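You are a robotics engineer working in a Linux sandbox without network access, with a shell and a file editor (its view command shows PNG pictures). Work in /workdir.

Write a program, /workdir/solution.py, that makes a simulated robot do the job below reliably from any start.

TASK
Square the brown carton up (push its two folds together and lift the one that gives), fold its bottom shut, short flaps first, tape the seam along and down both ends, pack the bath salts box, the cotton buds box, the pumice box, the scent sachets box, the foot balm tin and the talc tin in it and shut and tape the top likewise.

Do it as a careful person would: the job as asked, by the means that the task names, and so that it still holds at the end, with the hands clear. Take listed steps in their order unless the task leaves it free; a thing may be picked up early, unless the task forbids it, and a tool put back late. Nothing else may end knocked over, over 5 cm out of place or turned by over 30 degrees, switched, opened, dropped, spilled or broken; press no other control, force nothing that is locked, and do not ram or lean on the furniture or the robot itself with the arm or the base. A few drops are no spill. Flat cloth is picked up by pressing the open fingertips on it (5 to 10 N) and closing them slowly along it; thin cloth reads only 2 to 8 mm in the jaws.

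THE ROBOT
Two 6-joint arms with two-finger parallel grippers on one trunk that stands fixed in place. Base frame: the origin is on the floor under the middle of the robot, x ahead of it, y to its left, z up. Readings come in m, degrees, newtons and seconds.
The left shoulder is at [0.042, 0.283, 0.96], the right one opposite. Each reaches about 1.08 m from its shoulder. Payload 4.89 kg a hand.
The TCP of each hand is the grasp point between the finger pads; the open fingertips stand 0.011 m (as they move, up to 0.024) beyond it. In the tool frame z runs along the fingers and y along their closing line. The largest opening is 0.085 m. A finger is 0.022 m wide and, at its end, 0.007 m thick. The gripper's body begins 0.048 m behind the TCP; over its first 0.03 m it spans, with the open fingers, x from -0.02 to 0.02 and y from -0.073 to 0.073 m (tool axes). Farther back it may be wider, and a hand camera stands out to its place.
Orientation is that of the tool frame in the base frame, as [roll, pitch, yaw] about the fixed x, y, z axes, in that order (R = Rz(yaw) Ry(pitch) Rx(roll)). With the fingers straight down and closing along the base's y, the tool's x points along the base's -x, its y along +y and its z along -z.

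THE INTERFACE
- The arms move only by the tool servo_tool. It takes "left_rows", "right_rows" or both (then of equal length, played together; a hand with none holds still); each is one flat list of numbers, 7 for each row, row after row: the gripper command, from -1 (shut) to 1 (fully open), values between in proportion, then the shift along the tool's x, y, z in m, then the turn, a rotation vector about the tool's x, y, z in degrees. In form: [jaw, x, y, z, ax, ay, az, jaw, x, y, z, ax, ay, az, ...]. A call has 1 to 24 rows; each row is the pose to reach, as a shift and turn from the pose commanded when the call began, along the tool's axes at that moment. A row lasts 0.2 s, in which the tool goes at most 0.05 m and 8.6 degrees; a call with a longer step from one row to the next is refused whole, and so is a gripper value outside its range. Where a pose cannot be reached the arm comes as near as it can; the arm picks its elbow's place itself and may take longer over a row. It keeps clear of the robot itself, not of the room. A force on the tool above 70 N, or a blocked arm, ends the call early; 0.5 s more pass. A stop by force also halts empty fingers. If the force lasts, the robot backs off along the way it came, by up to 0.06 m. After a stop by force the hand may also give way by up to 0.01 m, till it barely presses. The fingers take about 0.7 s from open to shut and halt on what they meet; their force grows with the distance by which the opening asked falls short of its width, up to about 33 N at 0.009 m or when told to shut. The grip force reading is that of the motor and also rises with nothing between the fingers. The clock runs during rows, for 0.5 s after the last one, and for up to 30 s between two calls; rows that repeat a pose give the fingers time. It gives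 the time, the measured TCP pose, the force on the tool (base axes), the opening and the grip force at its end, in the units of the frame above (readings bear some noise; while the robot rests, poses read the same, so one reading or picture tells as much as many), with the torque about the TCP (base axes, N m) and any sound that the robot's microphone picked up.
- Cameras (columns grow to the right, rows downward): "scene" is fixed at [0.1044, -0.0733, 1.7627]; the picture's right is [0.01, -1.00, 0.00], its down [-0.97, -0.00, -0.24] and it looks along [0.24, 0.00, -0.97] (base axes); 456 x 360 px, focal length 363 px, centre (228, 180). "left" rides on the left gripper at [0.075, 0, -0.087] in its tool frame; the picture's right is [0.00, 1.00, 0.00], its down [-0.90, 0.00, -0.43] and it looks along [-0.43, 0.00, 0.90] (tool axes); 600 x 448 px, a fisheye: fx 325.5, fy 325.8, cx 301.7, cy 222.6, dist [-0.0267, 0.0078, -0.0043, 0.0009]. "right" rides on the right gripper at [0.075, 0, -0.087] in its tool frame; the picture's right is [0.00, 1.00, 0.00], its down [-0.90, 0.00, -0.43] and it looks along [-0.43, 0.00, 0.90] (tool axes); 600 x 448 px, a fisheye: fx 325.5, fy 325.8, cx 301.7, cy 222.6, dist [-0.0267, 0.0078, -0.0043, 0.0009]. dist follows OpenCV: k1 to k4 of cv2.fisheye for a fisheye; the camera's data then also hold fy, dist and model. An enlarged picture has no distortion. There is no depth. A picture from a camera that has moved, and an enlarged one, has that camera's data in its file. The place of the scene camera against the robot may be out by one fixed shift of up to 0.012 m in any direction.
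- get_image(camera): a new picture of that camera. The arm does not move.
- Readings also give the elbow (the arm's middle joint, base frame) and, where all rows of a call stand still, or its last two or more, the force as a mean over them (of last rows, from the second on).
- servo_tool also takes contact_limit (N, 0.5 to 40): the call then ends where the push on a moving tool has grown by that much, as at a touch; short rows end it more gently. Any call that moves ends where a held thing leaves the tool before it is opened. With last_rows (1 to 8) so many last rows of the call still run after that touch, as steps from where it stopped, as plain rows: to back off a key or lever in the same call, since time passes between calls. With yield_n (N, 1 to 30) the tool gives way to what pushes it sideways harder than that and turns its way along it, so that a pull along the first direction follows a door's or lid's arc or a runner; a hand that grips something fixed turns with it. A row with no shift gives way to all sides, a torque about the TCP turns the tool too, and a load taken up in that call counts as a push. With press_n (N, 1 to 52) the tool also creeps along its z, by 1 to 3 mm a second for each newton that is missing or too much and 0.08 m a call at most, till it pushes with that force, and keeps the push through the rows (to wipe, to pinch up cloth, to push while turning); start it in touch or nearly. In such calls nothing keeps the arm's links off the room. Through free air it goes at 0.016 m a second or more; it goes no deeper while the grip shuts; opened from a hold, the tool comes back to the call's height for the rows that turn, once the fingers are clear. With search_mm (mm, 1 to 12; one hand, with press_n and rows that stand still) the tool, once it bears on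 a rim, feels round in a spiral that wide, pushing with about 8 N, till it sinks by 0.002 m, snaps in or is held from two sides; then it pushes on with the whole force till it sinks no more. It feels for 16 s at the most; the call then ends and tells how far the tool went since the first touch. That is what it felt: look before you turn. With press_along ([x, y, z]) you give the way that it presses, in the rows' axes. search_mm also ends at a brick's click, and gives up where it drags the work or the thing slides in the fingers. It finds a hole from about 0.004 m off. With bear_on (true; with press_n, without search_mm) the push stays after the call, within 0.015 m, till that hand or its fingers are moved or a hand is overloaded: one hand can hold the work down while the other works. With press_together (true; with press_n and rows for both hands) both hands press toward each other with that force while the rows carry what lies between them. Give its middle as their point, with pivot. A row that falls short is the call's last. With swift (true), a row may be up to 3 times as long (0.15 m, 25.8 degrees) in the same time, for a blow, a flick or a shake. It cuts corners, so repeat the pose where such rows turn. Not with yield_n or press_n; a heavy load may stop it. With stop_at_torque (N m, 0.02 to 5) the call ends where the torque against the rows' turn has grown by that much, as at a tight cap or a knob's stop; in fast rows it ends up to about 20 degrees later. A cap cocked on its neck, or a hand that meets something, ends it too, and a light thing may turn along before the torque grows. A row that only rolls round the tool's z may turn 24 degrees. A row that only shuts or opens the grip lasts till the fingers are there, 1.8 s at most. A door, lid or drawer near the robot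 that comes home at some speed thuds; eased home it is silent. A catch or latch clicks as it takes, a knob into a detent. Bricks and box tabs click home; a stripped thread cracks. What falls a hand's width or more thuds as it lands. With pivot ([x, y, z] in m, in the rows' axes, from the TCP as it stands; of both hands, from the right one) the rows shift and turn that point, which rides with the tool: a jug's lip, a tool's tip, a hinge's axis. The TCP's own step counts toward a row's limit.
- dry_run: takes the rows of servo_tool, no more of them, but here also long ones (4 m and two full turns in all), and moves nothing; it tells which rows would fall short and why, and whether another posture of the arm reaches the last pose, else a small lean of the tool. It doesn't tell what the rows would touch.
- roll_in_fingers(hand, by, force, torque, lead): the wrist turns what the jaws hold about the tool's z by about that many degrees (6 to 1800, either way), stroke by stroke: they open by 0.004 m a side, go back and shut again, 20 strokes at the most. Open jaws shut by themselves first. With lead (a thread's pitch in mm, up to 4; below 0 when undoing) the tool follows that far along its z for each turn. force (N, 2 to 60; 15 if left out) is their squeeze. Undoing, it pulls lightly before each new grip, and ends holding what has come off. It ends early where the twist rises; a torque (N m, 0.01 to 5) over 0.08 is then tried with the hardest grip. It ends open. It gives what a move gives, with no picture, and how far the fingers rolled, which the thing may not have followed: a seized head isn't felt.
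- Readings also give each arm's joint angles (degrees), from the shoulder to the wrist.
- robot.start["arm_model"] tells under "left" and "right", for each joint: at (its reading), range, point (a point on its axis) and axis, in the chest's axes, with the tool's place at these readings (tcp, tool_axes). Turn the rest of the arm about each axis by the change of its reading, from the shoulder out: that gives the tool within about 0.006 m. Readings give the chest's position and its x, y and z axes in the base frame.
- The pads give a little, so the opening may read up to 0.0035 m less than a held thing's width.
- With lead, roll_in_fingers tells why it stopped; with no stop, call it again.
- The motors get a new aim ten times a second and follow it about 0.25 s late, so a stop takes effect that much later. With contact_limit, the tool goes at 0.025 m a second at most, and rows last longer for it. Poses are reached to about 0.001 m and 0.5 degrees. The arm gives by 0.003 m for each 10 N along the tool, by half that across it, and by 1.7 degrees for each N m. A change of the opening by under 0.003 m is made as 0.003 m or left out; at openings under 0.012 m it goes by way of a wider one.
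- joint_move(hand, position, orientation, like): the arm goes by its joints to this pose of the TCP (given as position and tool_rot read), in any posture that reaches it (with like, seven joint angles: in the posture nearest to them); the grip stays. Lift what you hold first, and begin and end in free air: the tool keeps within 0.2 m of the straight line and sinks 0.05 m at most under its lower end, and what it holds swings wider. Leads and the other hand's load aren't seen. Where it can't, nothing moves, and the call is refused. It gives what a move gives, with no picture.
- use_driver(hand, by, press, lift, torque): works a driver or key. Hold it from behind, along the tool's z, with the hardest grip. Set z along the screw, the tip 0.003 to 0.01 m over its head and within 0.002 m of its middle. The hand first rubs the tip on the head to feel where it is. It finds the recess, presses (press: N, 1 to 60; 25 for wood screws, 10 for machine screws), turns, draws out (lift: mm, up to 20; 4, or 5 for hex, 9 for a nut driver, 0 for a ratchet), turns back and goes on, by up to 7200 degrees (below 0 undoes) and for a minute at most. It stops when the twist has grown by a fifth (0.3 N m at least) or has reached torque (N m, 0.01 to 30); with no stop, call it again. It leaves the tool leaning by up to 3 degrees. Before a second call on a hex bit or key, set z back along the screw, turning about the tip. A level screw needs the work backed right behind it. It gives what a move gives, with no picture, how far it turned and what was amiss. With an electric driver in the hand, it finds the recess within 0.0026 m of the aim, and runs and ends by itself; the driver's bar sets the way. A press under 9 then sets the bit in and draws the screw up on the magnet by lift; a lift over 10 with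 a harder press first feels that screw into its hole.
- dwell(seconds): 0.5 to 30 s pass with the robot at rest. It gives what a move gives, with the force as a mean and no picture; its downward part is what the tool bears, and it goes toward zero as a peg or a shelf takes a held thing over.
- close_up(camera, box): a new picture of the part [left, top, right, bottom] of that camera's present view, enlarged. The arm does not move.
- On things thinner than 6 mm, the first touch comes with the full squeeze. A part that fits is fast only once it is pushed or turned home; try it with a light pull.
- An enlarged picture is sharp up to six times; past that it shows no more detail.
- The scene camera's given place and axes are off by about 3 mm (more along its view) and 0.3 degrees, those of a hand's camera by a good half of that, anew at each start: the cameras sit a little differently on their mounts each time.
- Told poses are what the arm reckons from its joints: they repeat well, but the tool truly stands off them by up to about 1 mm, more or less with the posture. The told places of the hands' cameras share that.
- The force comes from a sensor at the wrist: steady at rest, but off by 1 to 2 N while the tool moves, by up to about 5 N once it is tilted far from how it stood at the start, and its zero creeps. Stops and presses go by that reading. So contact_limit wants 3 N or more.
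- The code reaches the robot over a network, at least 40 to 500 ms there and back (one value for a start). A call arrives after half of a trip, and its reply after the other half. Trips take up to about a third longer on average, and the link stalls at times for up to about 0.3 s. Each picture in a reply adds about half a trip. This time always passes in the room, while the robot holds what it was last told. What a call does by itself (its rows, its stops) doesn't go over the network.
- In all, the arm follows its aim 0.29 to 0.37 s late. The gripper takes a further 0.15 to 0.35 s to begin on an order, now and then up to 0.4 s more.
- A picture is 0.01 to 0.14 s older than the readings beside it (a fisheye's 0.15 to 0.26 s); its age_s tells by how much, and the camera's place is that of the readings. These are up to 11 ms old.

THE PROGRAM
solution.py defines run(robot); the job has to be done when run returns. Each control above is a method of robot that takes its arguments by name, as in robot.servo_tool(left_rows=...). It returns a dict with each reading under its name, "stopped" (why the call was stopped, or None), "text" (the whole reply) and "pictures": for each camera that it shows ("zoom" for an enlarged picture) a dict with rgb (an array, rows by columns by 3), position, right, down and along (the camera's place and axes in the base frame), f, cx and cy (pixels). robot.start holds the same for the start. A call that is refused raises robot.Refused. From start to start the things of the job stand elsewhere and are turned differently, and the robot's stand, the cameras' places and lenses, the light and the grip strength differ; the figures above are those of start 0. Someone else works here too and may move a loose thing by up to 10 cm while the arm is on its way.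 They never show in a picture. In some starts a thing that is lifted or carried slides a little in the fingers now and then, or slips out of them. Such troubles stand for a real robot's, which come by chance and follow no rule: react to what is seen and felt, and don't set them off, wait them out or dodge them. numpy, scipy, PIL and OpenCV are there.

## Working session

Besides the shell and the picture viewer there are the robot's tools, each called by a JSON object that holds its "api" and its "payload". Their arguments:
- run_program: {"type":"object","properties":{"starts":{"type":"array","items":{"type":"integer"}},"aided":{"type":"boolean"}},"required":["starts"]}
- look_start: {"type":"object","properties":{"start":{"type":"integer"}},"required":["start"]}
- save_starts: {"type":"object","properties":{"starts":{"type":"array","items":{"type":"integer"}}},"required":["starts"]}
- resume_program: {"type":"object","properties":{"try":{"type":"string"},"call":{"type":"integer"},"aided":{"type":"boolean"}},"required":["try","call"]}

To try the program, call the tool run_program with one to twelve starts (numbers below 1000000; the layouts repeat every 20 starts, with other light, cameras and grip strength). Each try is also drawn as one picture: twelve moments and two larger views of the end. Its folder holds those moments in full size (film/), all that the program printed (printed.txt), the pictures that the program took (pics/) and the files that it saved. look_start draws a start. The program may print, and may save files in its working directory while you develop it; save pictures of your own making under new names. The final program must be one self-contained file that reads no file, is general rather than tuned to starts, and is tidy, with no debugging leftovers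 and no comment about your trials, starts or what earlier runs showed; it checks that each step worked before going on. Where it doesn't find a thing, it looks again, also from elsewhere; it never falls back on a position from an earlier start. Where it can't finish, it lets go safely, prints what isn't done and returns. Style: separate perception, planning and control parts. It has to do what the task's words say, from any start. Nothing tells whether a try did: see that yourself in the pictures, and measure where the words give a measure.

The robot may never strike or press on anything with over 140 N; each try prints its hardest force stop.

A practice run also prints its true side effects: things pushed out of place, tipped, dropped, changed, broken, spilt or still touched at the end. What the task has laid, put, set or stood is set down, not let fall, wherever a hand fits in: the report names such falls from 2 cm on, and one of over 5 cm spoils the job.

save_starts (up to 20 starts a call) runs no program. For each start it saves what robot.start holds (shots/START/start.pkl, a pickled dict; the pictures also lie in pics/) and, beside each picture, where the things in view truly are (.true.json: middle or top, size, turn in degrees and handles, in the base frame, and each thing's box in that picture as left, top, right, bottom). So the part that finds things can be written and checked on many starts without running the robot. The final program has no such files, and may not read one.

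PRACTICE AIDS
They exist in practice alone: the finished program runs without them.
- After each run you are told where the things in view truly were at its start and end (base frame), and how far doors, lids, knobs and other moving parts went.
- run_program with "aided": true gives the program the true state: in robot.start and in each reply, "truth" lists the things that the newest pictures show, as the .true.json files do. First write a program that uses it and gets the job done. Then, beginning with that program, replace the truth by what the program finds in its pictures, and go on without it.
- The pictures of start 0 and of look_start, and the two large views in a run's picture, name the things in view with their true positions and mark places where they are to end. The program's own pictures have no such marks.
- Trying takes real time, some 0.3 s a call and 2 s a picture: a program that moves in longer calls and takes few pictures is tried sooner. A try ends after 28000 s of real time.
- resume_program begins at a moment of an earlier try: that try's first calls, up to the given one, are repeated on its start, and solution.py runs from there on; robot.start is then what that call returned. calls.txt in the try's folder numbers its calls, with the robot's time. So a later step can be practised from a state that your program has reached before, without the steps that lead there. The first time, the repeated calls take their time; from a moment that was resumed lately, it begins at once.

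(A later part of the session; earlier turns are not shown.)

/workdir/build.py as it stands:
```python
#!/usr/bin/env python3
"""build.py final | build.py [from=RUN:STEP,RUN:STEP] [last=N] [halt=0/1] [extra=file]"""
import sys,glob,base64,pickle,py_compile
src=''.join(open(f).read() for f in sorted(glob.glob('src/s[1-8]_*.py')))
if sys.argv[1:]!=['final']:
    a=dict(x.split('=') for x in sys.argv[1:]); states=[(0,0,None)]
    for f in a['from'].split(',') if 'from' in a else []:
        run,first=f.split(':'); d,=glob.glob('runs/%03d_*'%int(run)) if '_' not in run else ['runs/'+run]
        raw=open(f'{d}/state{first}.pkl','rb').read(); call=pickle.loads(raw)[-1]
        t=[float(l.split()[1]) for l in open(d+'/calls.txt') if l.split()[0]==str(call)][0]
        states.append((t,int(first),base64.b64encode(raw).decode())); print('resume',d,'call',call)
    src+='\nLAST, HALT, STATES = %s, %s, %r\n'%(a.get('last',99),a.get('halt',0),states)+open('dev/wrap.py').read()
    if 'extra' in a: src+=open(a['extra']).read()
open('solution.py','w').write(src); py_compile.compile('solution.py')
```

View /workdir/tmp/m2.png

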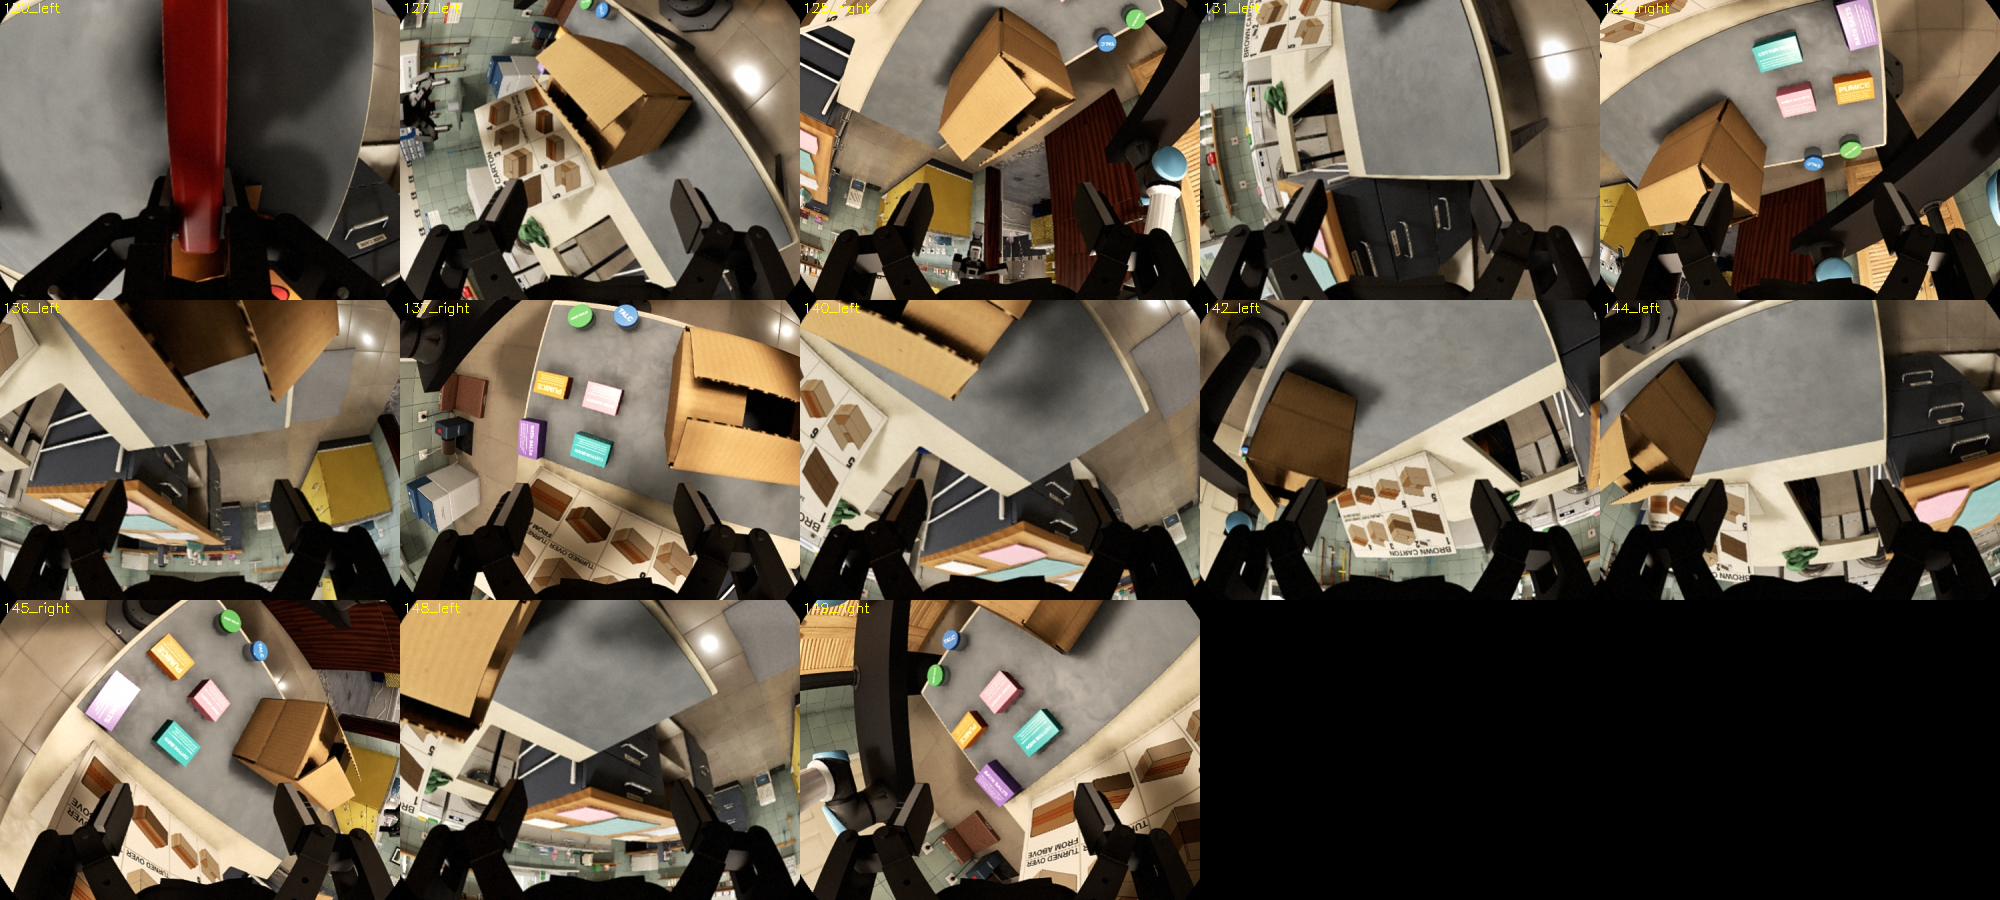

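```bash
cd /workdir && python3 - <<'E'
import cv2,numpy as np,glob
fs=['131_left','142_left','144_left','159_left','174_left','184_left']
ims=[cv2.imread(f'runs/060_start82/pics/{f}.png') for f in fs]
ims=[np.uint8(255*(i/255.)**0.6) for i in ims]
cv2.imwrite('tmp/m2.png',np.vstack([np.hstack(ims[:3]),np.hstack(ims[3:])]))
E
cat src/s4_arm.py | sed -n 1,170p
```

```text
# ======================================================================================
# Planning: the arms and what they must keep clear of
# ======================================================================================

SIDE = {"left": 1.0, "right": -1.0}
SHOULDER = {hand: np.array([0.06, 0.42 * side, 0.96]) for hand, side in SIDE.items()}
UPPER_ARM, FOREARM, WRIST_OFFSET, WRIST, HAND_LENGTH = 0.425, 0.3922, 0.1337, 0.100, 0.242
JOINT_LOW = np.array([-165.0, -90, 12, -62, -147, -172])        # swung farther, the hand may meet its own wrist
JOINT_HIGH = np.array([165.0, 108, 160, 269, 147, 172])
PARKED = np.array([-30.0, -15, 80, 65, 90, -30])       # high up, beside the work
LEAST_SWING = 10        # nearer to zero the wrist locks
MOST_OPEN = 0.085
LINK_MARGIN = 0.008     # the robot halts by itself before its links meet
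FROM_ELBOW, PALM = slice(17, None), slice(-12)      # among an arm's balls, and among a hand's
TRUNK = [Box(pose((-0.12, 0, 0.4)), np.array([0.3, 0.7, 0.405])),       # deck
         Box(pose((-0.063, 0, 1.3)), np.array([0.035, 0.035, 0.5])),    # mast
         Box(pose((0, 0, 1.8)), np.array([0.2, 0.2, 0.1]))]             # scene camera


def finger_length(opening):
    """How far the fingertips stand beyond the TCP."""
    return np.interp(opening, [0, 0.0425, 0.051, 0.06, 0.073, MOST_OPEN],
                     [0.0235, 0.0215, 0.0206, 0.0187, 0.0155, 0.011])


def forward(hand, joints):
    """For rows of six joint angles: the tool, the links as (start, end, radius, balls), a box round the upper arm."""
    side = SIDE[hand]
    pan, lift, elbow, pitch, swing, roll = np.moveaxis(joints, -1, 0)[..., None]
    out, across = X * cos(pan) - side * Y * sin(pan), Y * cos(pan) + side * X * sin(pan)
    upper, fore, wrist = (out * sin(a) + Z * cos(a) for a in (lift, lift + elbow, lift + elbow - pitch + 90))
    inward = -side * across
    shoulder = SHOULDER[hand] + 0 * out
    knee = shoulder + UPPER_ARM * upper
    wrist1 = knee + FOREARM * fore
    wrist2 = wrist1 + WRIST_OFFSET * inward
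    wrist3 = wrist2 + WRIST * wrist
    z = inward * cos(swing) + np.cross(across, wrist) * sin(swing)
    x = side * np.cross(z, wrist) * sin(roll) - wrist * cos(roll)
    links = (
        (shoulder, shoulder + 0.158 * inward, 0.06, 5),
        (shoulder + 0.138 * inward, shoulder + 0.138 * inward + 0.4 * upper, 0.05, 12),
        (knee + 0.027 * inward, knee + 0.147 * inward, 0.055, 4),
        (knee + 0.007 * inward + 0.01 * fore, wrist1 + 0.007 * inward, 0.039, 14),
        (wrist1 - 0.013 * inward, wrist1 + 0.127 * inward, 0.041, 6),
        (wrist2 - 0.01 * wrist, wrist2 + 0.11 * wrist, 0.041, 5),
        (wrist3 - 0.02 * z, wrist3 + 0.06 * z, 0.041, 4),
    )
    hull = pose((shoulder + knee) / 2 + 0.144 * inward, np.stack([upper, inward, np.cross(upper, inward)], -1))
    tool = pose(wrist3 + HAND_LENGTH * z, np.stack([x, np.cross(z, x), z], -1))
    return tool, links, Box(hull, np.array([0.245, 0.086, 0.072]))


def inverse(hand, tools, bend=1):
    """Joint angles for tool poses, with the elbow up and the wrist bent either way; NaN if out of reach."""
    side, x, z = SIDE[hand], tools[..., :3, 0], tools[..., :3, 2]

    def dot(a, b):
        return (a * b).sum(-1)

    centre = tools[..., :3, 3] - HAND_LENGTH * z - SHOULDER[hand]
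    with np.errstate(invalid="ignore", divide="ignore"):
        heading = np.arctan2(centre[..., 1], centre[..., 0])
        heading = heading + side * np.arcsin(WRIST_OFFSET / np.linalg.norm(centre[..., :2], axis=-1))
        out = X * np.cos(heading)[..., None] + Y * np.sin(heading)[..., None]
        across = np.cross(Z, out)
        wrist = np.expand_dims(bend, -1) * unit(np.cross(z, across))
        reach, rise = dot(centre - WRIST * wrist, out), (centre - WRIST * wrist)[..., 2]
        elbow = np.arccos((reach ** 2 + rise ** 2 - UPPER_ARM ** 2 - FOREARM ** 2) / (2 * UPPER_ARM * FOREARM))
        lift = np.arctan2(reach, rise) - np.arctan2(FOREARM * np.sin(elbow), UPPER_ARM + FOREARM * np.cos(elbow))
        pitch = lift + elbow + np.pi / 2 - np.arctan2(dot(wrist, out), wrist[..., 2])
        swing = bend * np.arccos(-side * dot(across, z))
        roll = np.arctan2(side * dot(np.cross(z, wrist), x), -dot(wrist, x))
        joints = np.degrees(np.stack([-side * heading, lift, elbow, pitch, swing, roll], -1))
        joints[..., 3] = (joints[..., 3] + 76.5) % 360 - 76.5
    return joints


def joint_room(joints):
    """What is left before a joint meets its limit; a degree counts as two millimetres."""
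    return 0.002 * np.nan_to_num(np.minimum(joints - JOINT_LOW, JOINT_HIGH - joints).min(-1), nan=-90)


@lru_cache(maxsize=None)
def hand_balls(opening):
    """Balls (x, y, z, radius in tool axes) that cover a hand; its fingers come last."""
    half, tip = opening / 2, finger_length(opening)
    knuckle = np.array([np.interp(opening, [0, 0.05], [0.054, 0.061]),
                        np.interp(opening, [0, 0.05, MOST_OPEN], [-0.066, -0.079, -0.089])])
    link = np.linspace(knuckle, (half + 0.023, tip - 0.051), 3)
    balls = [(0, 0, -0.16, 0.039), (0, 0, -0.125, 0.039), (0.08, 0, -0.1, 0.021), (0.052, 0, -0.117, 0.01),
             (-0.04, 0, -0.095, 0.018), (-0.04, 0, -0.112, 0.018), (0, 0.02, -0.078, 0.021), (0, -0.02, -0.078, 0.021)]
    balls += [(x, side * y, z, 0.008) for x in (-0.008, 0.008) for side in (1, -1) for y, z in link]
    balls += [(x, side * (half + y), tip - back, r) for x in (-0.005, 0.005) for side in (1, -1)
              for y, back, r in ((0.0065, 0.034, 0.007), (0.0065, 0.019, 0.007), (0.004, 0.005, 0.005))]
    return np.array(balls)


def carried(frames, balls):
    """Balls, given as x, y, z and radius, as some frames carry them."""
    points = apply(frames, balls[..., :3])
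    return np.concatenate([points, np.broadcast_to(balls[..., 3:], points.shape[:-1] + (1,))], -1)


def box_gap(balls, boxes):
    """Least gap between a set of balls and some boxes, for each row of balls."""
    gap = np.full(balls.shape[:-2], np.inf)
    for box in boxes:
        over = np.abs(apply(np.linalg.inv(box.frame), balls[..., :3])) - box.half
        distance = np.linalg.norm(np.maximum(over, 0), axis=-1) + np.minimum(over.max(-1), 0)
        gap = np.minimum(gap, (distance - balls[..., 3]).min(-1, initial=np.inf))
    return gap


def ball_gap(first, second):
    """Least gap between two sets of balls, for each row of them."""
    first, second = np.float32(first), np.float32(second)
    a, b = first[..., :3], second[..., :3]
    square = (a * a).sum(-1)[..., None] + (b * b).sum(-1)[..., None, :] - 2 * a @ np.swapaxes(b, -1, -2)
    return (np.sqrt(np.maximum(square, 0)) - first[..., 3:] - second[..., None, :, 3]).min((-1, -2))


class Arm:
    """One arm in a number of postures, as balls. A load is given as balls in the tool's axes."""

    def __init__(self, hand, joints, openings, load=None):
        tools, links, self.hull = forward(hand, np.nan_to_num(joints))
        self.joints, self.tools = joints, tools
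        self.links = np.concatenate([
            np.insert(np.moveaxis(np.linspace(start, end, count), 0, -2), 3, radius + LINK_MARGIN, -1)
            for start, end, radius, count in links], -2)
        self.end = carried(tools, np.array([hand_balls(round(opening, 3)) for opening in np.ravel(openings).tolist()]))
        self.body = np.concatenate([self.links, self.end[:, PALM]], -2)
        if load is not None:
            self.end = np.concatenate([self.end, carried(tools, load)], -2)
        self.balls = np.concatenate([self.links, self.end], -2)
        self.wide = carried(tools, hand_balls(MOST_OPEN))

    def gap(self, other):
        """The robot itself takes its fingers for open and its upper arms for boxes."""
        gaps = [ball_gap(self.balls, other.balls)]
        for one, two in ((self, other), (other, self)):
            gaps += [ball_gap(one.wide, two.links), box_gap(one.links[:, FROM_ELBOW], [two.hull]),
                     box_gap(one.wide, [two.hull]) - LINK_MARGIN]
        return np.minimum.reduce(gaps)

    def own_room(self):
        """Clearance from its joints' limits, from itself and from the trunk."""
        return np.minimum.reduce([
            joint_room(self.joints),
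            ball_gap(self.end, self.links[:, :35]) + LINK_MARGIN,       # hand and arm
            ball_gap(self.links[:, 35:], self.links[:, :13]),           # wrist and shoulder
            box_gap(self.balls[:, FROM_ELBOW], TRUNK)])


def level_room(balls):
    """Clearance from the level of the board."""
    return (balls[..., 2] - balls[..., 3]).min(-1) - BOARD_Z


def behind(board, frames):
    """The space behind the work, with the leaflet and the worktop at the left, but not where a good stands."""
    places = [y for frame in frames for x, y in [(np.linalg.inv(board) @ frame)[:2, 3]] if x > BOARD_HALF[0] and y < 0]
    ends = np.array([max(places, default=-0.52) + 0.06, 0.2])
    middle, half = board @ pose(ends.mean() * Y), np.ptp(ends) / 2
    return [Box(middle @ pose((0.2425, 0, 0.1245)) @ turned(Y, 27) @ pose(0.04 * X), np.array([0.04, half, 0.149])),
            Box(middle @ pose((0.38, 0, 0.122)), np.array([0.07, half, 0.135])),
            Box(board @ pose((0.625, 0.955, -0.09)), np.array([0.4, 0.5, 0.2]))]
```

View /workdir/tmp/m2.png

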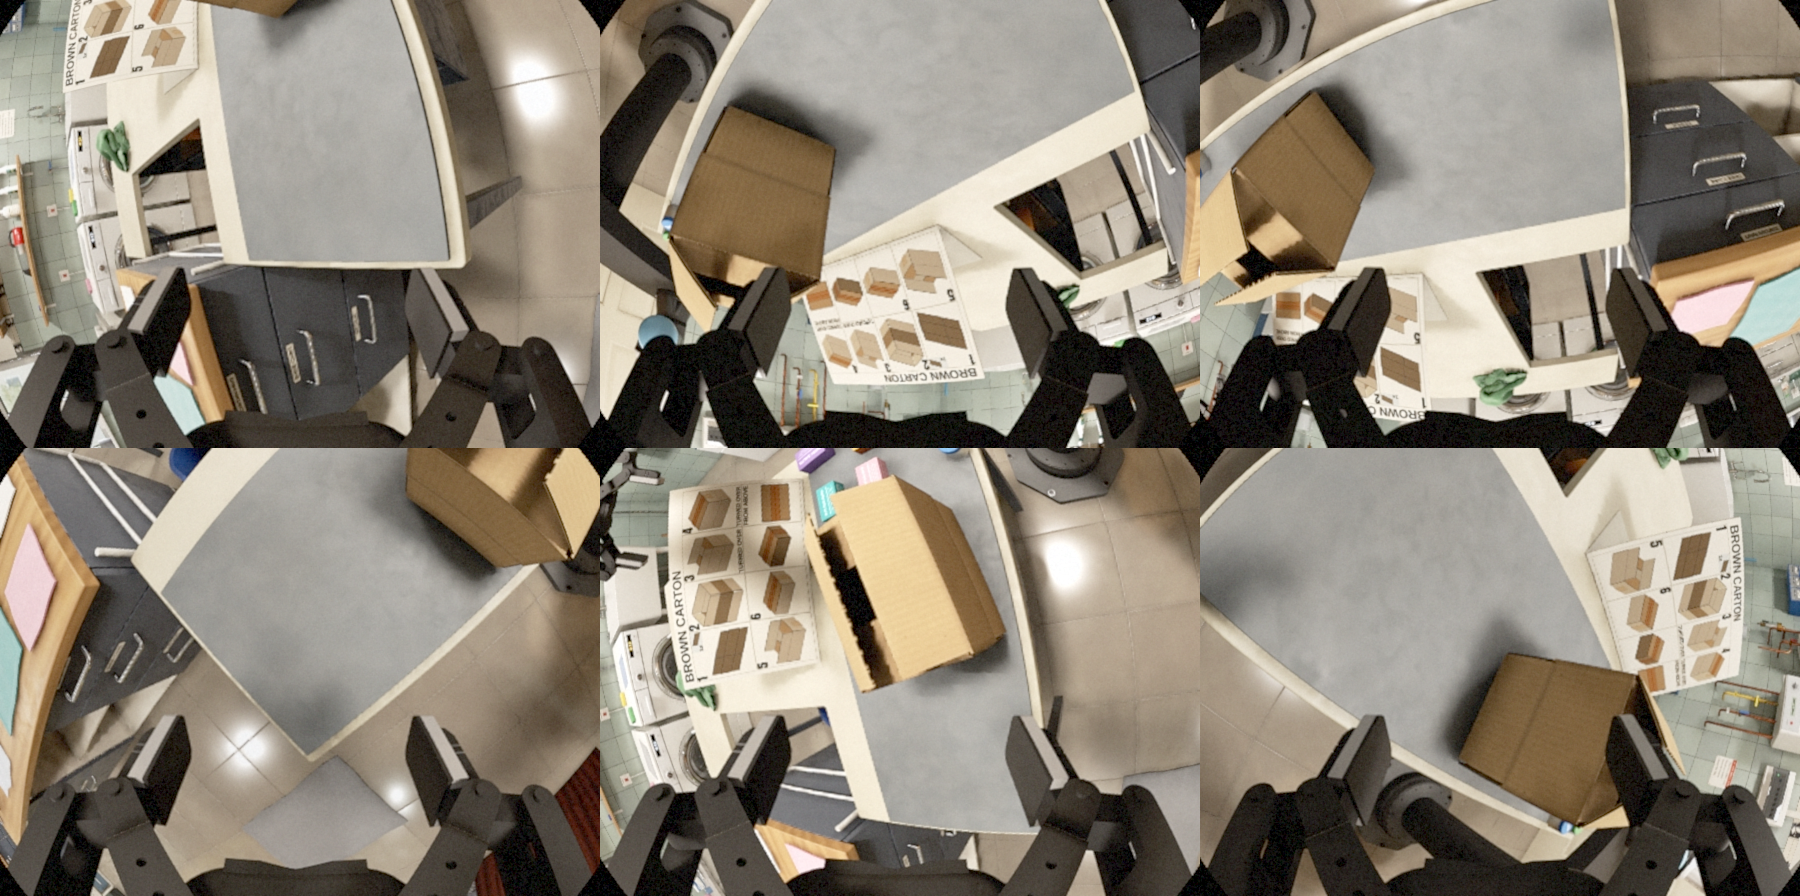

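```bash
cd /workdir && cat src/s6_plan.py
```

```text
# ======================================================================================
# Planning: choosing among options, places and routes
# ======================================================================================

PLENTY, ENOUGH = 0.025, 0.008      # clearances


class Setback(Exception):
    """Something did not go as planned."""


class OutOfReach(Setback):
    """An arm could not take a pose."""


def samples(option):
    """The keys of each hand at up to three rows of each phase."""
    state, rows = {}, []
    for phase in option.phases:
        chosen = np.linspace(-1, len(phase) - 1, 4)[1:].round().clip(0)
        for index, row in enumerate(phase):
            state = {**state, **row}
            rows += [state] * (index in chosen)
    return {hand: [row[hand] for row in rows] for hand in option.bends}


def clearance(frames, options, boxes, own=None):
    """The least clearance of options (columns) that are carried out in some frames (rows).

    own is the box of the thing worked on, in those frames; the arms must keep off it, the hands not.
    """
    if not options:
        raise Setback("the hands do not fit there in any way")
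    keys, load = [samples(option) for option in options], options[0].load
    room, joints, openings = np.full(len(frames) * len(options), PLENTY), {}, {}
    for hand in options[0].bends:
        tools = np.asarray(frames)[:, None, None] @ np.array([[key.tool for key in each[hand]] for each in keys])
        angles = inverse(hand, tools, np.array([[option.bends[hand]] for option in options])).reshape(len(room), -1, 6)
        leap = np.nan_to_num(np.abs(np.diff(angles, axis=1))).max((1, 2), initial=0)
        swing = np.nan_to_num(np.abs(angles[..., 4])).min(-1)
        room = np.minimum.reduce([room, joint_room(angles).min(-1), 0.002 * (swing - LEAST_SWING),
                                  0.002 * (140 - leap)])
        joints[hand] = angles
        openings[hand] = np.tile([[key.opening for key in each[hand]] for each in keys], (len(frames), 1))
    frames = np.repeat(frames, len(options), 0)
    for row in range(angles.shape[1]):
        alive = np.flatnonzero(room > 0)
        for part in (alive[first:first + 500] for first in range(0, len(alive), 500)):
            arms = [Arm(hand, joints[hand][part, row], openings[hand][part, row], load if hand == "left" else None)
                    for hand in joints]
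            gaps = [arms[0].gap(arms[1] if len(arms) > 1 else Arm(OTHER[hand], PARKED[None], MOST_OPEN))]
            for arm in arms:
                gaps += [arm.own_room(), level_room(arm.body), box_gap(arm.balls[:, FROM_ELBOW], boxes)]
                gaps += [box_gap(arm.links[:, FROM_ELBOW], [Box(frames[part] @ own.frame, own.half)])] if own else []
            room[part] = np.minimum.reduce([room[part]] + gaps)
    return room.reshape(-1, len(options))


def choose(frame, options, boxes, own=None):
    """The first option with ample clearance, or else that with the most, and its clearance."""
    groups = [list(alike) for _, alike in groupby(options, lambda option: set(option.bends))] or [[]]
    room = np.concatenate([clearance([frame], group, boxes, own)[0] for group in groups])
    best = np.argmax(np.minimum(room, 2 * ENOUGH))
    return options[best], room[best]


# A step is a list of parts, each a list of options, in a frame that lies at offset from the carton's middle.
# The arms and the carton must keep off the boxes, and the carton also out of the spaces.
Step = namedtuple("Step", "offset parts boxes spaces", defaults=([],))
MOUTH = pose(HALF_HEIGHT * Z)


def solid(offset):
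    """The carton with its flaps up, in the frame of a step."""
    return Box(np.linalg.inv(offset), np.array([HALF_LENGTH, HALF_WIDTH, HALF_HEIGHT + 0.03]))


def step_room(cartons, step):
    """The clearance of a step for each of some places of the carton."""
    if not cartons:
        return np.zeros(0)
    frames = np.array([carton.frame() @ step.offset for carton in cartons])
    bodies = np.array([surface(carton.faces()) for carton in cartons])
    room = np.minimum(box_gap(bodies, step.boxes + step.spaces), PLENTY)
    for options in step.parts:
        alive = np.flatnonzero(room > 0)
        if len(alive):
            best = clearance(frames[alive], options, step.boxes, solid(step.offset)).max(-1)
            room[alive] = np.minimum(room[alive], best)
    return room


def spots(carton, board, boxes):
    """The carton at those places on the board where it stands clear of other things."""
    found, overhang = [], 0.045 * bool(carton.roll % 180)       # lying, it has a wide foot
    for frame in around(board, np.arange(-0.09, 0.061, 0.03), np.arange(-0.12, 0.161, 0.04), range(-140, -39, 10)):
        spot = carton._replace(x=frame[0, 3], y=frame[1, 3], yaw=yaw_of(frame))
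        balls = surface(spot.faces())
        foot = apply(np.linalg.inv(board), balls[balls[:, 2] < BOARD_Z + 0.01, :3])
        if (np.abs(foot[:, :2]) < BOARD_HALF + overhang).all() and box_gap(balls, boxes + TRUNK) > 0.015:
            found.append(spot)
    return found


def merit_of(room):
    return np.maximum(room, 0) + np.clip(room, 0, ENOUGH) + ENOUGH * (room > 0)


def plan_carry(start, end, steps, board, boxes, least=-np.inf):
    """Where and how to carry the carton, so that it lies as end does and the coming steps have room.

    The first step must get more clearance than least. Gives the plan's worth, the place and each hand's clasp.
    """
    roll, styles = end.roll - start.roll, {}
    for hand in HANDS:
        options = [clasp_option({hand: style}) for style in clasp_styles(start, roll, hand)]
        rooms = clearance([start.frame()], options, boxes)[0]
        styles[hand] = [option.style for option, room in zip(options, rooms) if room > 0]
    places = spots(end, board, boxes) if all(styles.values()) else []
    clasps = [[clasp_option(style, roll) for style in each] for each in styles.values()]
    arrival = step_room(places, Step(pose(), clasps, boxes))
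    score = np.array([-np.dot(apart(start.frame(), place.frame()), (0.004, 0.00002)) for place in places])
    score, room = np.where(arrival > 0, score, -np.inf), np.where(arrival > 0, PLENTY, -PLENTY)
    for index, step in enumerate(steps):
        alive = np.flatnonzero(room > 0)
        room[alive] = np.minimum(room[alive], step_room([places[i] for i in alive], step))
        score += 0.7 ** index * merit_of(room) - np.where((room <= least) & (index == 0), np.inf, 0)
    best, walls = (-np.inf, None, None), carried(np.linalg.inv(start.frame()), surface(start.faces()))
    hopes = score + 4 * np.minimum(arrival - 1.5 * ENOUGH, 0)
    for index in np.argsort(-hopes)[:40]:
        way = np.array([carrying(start, places[index], share) for share in (0.25, 0.5, 0.75)])
        if hopes[index] > best[0] and box_gap(carried(way, walls), boxes).min() > 0.004:
            chosen, room = plan_clasp(start, places[index], styles, boxes)
            worth = score[index] + 4 * min(room - 1.5 * ENOUGH, 0)
            if room > 0 and worth > best[0]:
                best = worth, places[index], chosen
    return best


def plan_clasp(start, end, styles, boxes):
    """The best clasp of each hand for one carry, and the clearance with both."""
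    chosen = {}
    for hand in HANDS:
        chosen.update(choose(pose(), [carry_option(start, end, style) for style in styles[hand]], boxes)[0].style)
    return chosen, clearance([pose()], [carry_option(start, end, chosen)], boxes)[0, 0]


def plan_slide(frame, faces, options, board, boxes):
    """The shift, in a frame, that takes some faces past other things to where one of some options has room."""
    shifts, balls = grid((0.12, 0.12), 0.01).reshape(-1, 3), surface(faces)
    halfway, frames = (frame @ pose(share * shifts, np.tile(np.eye(3), (len(shifts), 1, 1))) for share in (0.5, 1))
    free = box_gap(carried(halfway, balls), boxes) >= min(box_gap(carried(frame, balls), boxes), 0)
    over = (np.abs(apply(np.linalg.inv(board) @ frames, balls[:, :3])[..., :2]) - BOARD_HALF).max((1, 2))
    room = np.minimum(clearance(frames, options, boxes).max(-1), box_gap(carried(frames, balls), boxes))
    worth = np.minimum(room, ENOUGH + 0.004) - 0.02 * np.linalg.norm(shifts, axis=-1) - 0.2 * np.maximum(over, 0)
    return shifts[np.argmax(np.where(free, worth, -np.inf))]


def plan_gun_grip(places, boxes):
    """The gun's frame in a hand that takes it as upright as its reach to some places allows, and the clearance."""
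    grips = [gun_in_hand(lean) for lean in (0, 8, 14, 17, 20)]
    rooms = [min(ENOUGH, *(choose(place, gun_options(grip, place), boxes)[1] for place in places)) for grip in grips]
    return grips[np.argmax(rooms)], max(rooms)


def plan_packing(name, good, carton, packed, boxes):
    """The options for picking a good and for placing it, with one grip, and their clearance."""
    ways, plans = list(product(range(0, 360, 20 if GOODS[name].round else 180), (0.02, 0.014, 0.009))), []
    for hand in HANDS:
        places = place_options(name, hand, packed)
        for place, place_room in zip(places, clearance([carton.frame()], places, boxes, solid(pose()))[0]):
            picks = [pick_option(hand, place.style, *way) for way in ways]
            for pick, (_, spare), room in zip(picks, ways, clearance([good], picks, boxes + [carton.box()])[0]):
                way = span(first_joints(pick, good)[hand], first_joints(place, carton.frame())[hand])
                effort = way + 3 * pick.style.tool[2, 2]
                room = min(room, place_room, spare / 2)
                plans.append((room - 0.001 * np.nan_to_num(effort), pick, place, room))
    return max(plans, key=lambda plan: plan[0])[1:]


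def first_joints(option, frame):
    return {hand: inverse(hand, frame @ key.tool, option.bends[hand]) for hand, key in option.phases[0][0].items()}


# ---- Viewpoints

CAMERA_IN_HAND = np.array([0.075, 0, -0.087])
CLEAR_SIGHT = turned(Y, -11)       # along its z the hand's camera looks past the fingers
SWEEP = np.array([0.012, 0.012, 0.010, 0.006, 0.005, 0.003])      # how far a degree of each joint moves the arm


def span(first, second):
    """About how far an arm moves between two postures."""
    return np.linalg.norm((first - second) * SWEEP, axis=-1)


def viewpoint(hand, joints, target, facing, distance, used, boxes, other):
    """Joint angles near the given ones from which a hand sees a face at target, and not along used directions."""
    views = [(-back, turned(Z, heading)[:3, :3] @ side)
             for heading, lean in product(range(0, 360, 30), (15, 30, 45))
             for back in [leaning(X * cos(heading) + Y * sin(heading), lean)[0]] for side in (X, Y, -X, -Y)]
    sight, side = np.moveaxis(views, 1, 0)
    side = unit(side - sight * (side * sight).sum(-1, keepdims=True))
    cameras = pose(target - distance * sight, np.stack([side, np.cross(sight, side), sight], -1))
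    tools = cameras @ CLEAR_SIGHT.T @ pose(-CAMERA_IN_HAND)
    angles, sight = np.concatenate([inverse(hand, tools, bend) for bend in (1, -1)]), np.tile(sight, (2, 1))
    arm = Arm(hand, angles, MOST_OPEN)
    room = np.minimum.reduce([arm.own_room(), box_gap(arm.balls, boxes), arm.gap(other)])
    likeness = np.max(sight @ np.reshape(list(used) + [0 * Z], (-1, 3)).T, -1)
    cost = np.nan_to_num(span(angles, joints)) + 100 * np.maximum(PLENTY - room, 0)
    cost += 10 * np.maximum(likeness - cos(50), 0) + 10 * np.maximum(sight @ facing + cos(55), 0)
    cost += 0.05 * np.maximum(40 - np.nan_to_num(angles[:, 2]), 0)      # an arm that is almost straight is unsure
    cost[np.nan_to_num(np.abs(angles[:, 4])) < 2 * LEAST_SWING] = np.inf
    return angles[np.argmin(cost)], sight[np.argmin(cost)]


# ---- Routes

class Router:
    """Finds a free way between two postures of both arms, each given as 2 x 6 joint angles.

    With on_edge, the left hand stays near level, as the gun in it must. With a board, loads stay over it.
    """

    def __init__(self, start, goal, openings, loads, on_edge, boxes, board=None):
        self.ends, self.boxes, self.board = np.array([start, goal]), boxes, board
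        self.openings, self.loads, self.on_edge = openings, loads, on_edge
        if not np.isfinite(self.ends).all():
            raise Setback("a pose is out of the arms' reach")
        self.at_ends, self.wanted = self.gaps(self.ends), PLENTY

    def gaps(self, postures):
        """For each posture, each arm's clearance from itself, the things and the board, then that between the arms."""
        arms = [Arm(hand, postures[:, i], self.openings[hand], self.loads[hand]) for i, hand in enumerate(HANDS)]
        gaps = [gap for arm in arms for gap in (arm.own_room(), box_gap(arm.balls, self.boxes), level_room(arm.balls))]
        if self.on_edge:
            gaps[0] = np.minimum(gaps[0], PLENTY + 0.3 * (cos(GUN_TIP - 3) - np.abs(arms[0].tools[:, 2, 2])))
        for i, load in enumerate(self.loads[hand] for hand in HANDS):
            if load is not None and self.board is not None:
                middle = apply(np.linalg.inv(self.board) @ arms[i].tools, load[:, :3]).mean(1)
                inside = (BOARD_HALF + 0.015 - np.abs(middle[:, :2])).min(-1)
                gaps[3 * i + 2] = np.minimum(gaps[3 * i + 2], 0.3 * inside)
        return np.column_stack(gaps + [arms[0].gap(arms[1])])

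    def free(self, postures):
        """Near the ends, hardly more clearance is asked for than there is at the ends themselves."""
        away = span(postures[:, None], self.ends)
        away = np.concatenate([np.repeat(away, 3, -1), away.max(-1, keepdims=True)], -1)
        needed = np.minimum(self.wanted, (self.at_ends - 0.003 + 5 * self.wanted * away).min(1))
        return (self.gaps(postures) > needed).all(-1)

    @staticmethod
    def line(first, second, step=0.02):
        return np.linspace(first, second, int(span(first, second).max() / step) + 2)[1:]

    def advance(self, first, second):
        """The farthest free posture on the line toward second, and whether that is second itself."""
        line = self.line(first, second)
        count = np.argmin(np.append(self.free(line), False))
        return (second, True) if count == len(line) else (line[count - 2] if count > 1 else first, False)

    def route(self):
        """Grow a tree of ways from either end till they meet; then cut the corners."""
        random, trees = np.random.default_rng(0), [[[end]] for end in self.ends]
        spread = np.array([1, 1, 1, 2, 2, 2]) * (span(*self.ends) > 0)[:, None]
        target = self.ends[0]
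        for attempt in range(1500):
            self.wanted, chains = np.interp(attempt, (100, 600), (PLENTY, ENOUGH)), []
            for tree in trees if attempt % 2 == 0 else trees[::-1]:
                chain = min(tree, key=lambda known: span(known[-1], target).sum())
                target, met = self.advance(chain[-1], target)
                chains.append(chain + [target])
                tree.append(chains[-1])
            if met:
                first, second = chains[::1 - 2 * (attempt % 2)]
                return self.shortened(first + second[::-1], random)
            target = self.ends[0] + random.random() * (self.ends[1] - self.ends[0])
            target += random.normal(size=(2, 6)) * spread * random.uniform(3, 35)
            target = np.clip(target, JOINT_LOW, JOINT_HIGH)
        if self.board is None:
            raise Setback("there is no free way for the arms")
        return Router(*self.ends, self.openings, self.loads, self.on_edge, self.boxes).route()

    def shortened(self, corners, random):
        path = np.concatenate([corners[:1]] + [self.line(*pair) for pair in zip(corners, corners[1:])])
        for _ in range(40 * (len(corners) > 5)):
            first, last = np.sort(random.integers(-len(path) // 4, len(path) * 5 // 4, 2).clip(0, len(path) - 1))
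            line = self.line(path[first], path[last])
            if len(line) < last - first and self.free(line).all():
                path = np.concatenate([path[:first + 1], line, path[last + 1:]])
        return path
```

```bash
cd /workdir && ./build.py final && python3 -m py_compile solution.py && awk 'length>120' solution.py | wc -l && wc -l solution.py && python3 -m pyflakes solution.py 2>&1 | head; grep -n "open(\|pickle\|truth\|LOG\|log(" solution.py | head; md5sum solution.py; sed -n 1,40p solution.py
```

```text
0
2354 solution.py
python3.13: No module named pyflakes
526:        end = self.border(view, 0 * X, X, along, lambda r, g, b: 0.8 * np.log(b + 6) - np.log(g + 6),
530:        return np.append(end, np.log(widths) * (np.linalg.inv(self.gun)[2, 3] - 0.008))
d2fa9c479c694099914594261fbde7ab  solution.py
"""Square up a flat carton, shut and tape its bottom, pack six goods, shut and tape its top.

Parts: geometry, the things, perception, planning (arm model, hand poses, choices) and control.
Lengths are in metres, angles in degrees, forces in newtons. A pose is a 4 x 4 matrix.
"""
import re
from collections import namedtuple
from contextlib import suppress
from copy import copy
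from functools import lru_cache
from itertools import groupby, product

import cv2
import numpy as np
from scipy.spatial.transform import Rotation

# ======================================================================================
# Geometry
# ======================================================================================

X, Y, Z = np.eye(3)
HANDS = ("left", "right")
OTHER = dict(zip(HANDS, HANDS[::-1]))


def unit(v):
    return v / np.linalg.norm(v, axis=-1, keepdims=True)


def sin(degrees):
    return np.sin(np.radians(degrees))


def cos(degrees):
    return np.cos(np.radians(degrees))


def pose(position=(0, 0, 0), axes=np.eye(3)):
    result = np.zeros(np.shape(axes)[:-2] + (4, 4))
    result[..., :3, :3], result[..., :3, 3], result[..., 3, 3] = axes, position, 1
```

```bash
cd /workdir && md5sum solution.py && ls runs | tail -3
```

```text
d2fa9c479c694099914594261fbde7ab  solution.py
060_start75
060_start82
060_start90
```

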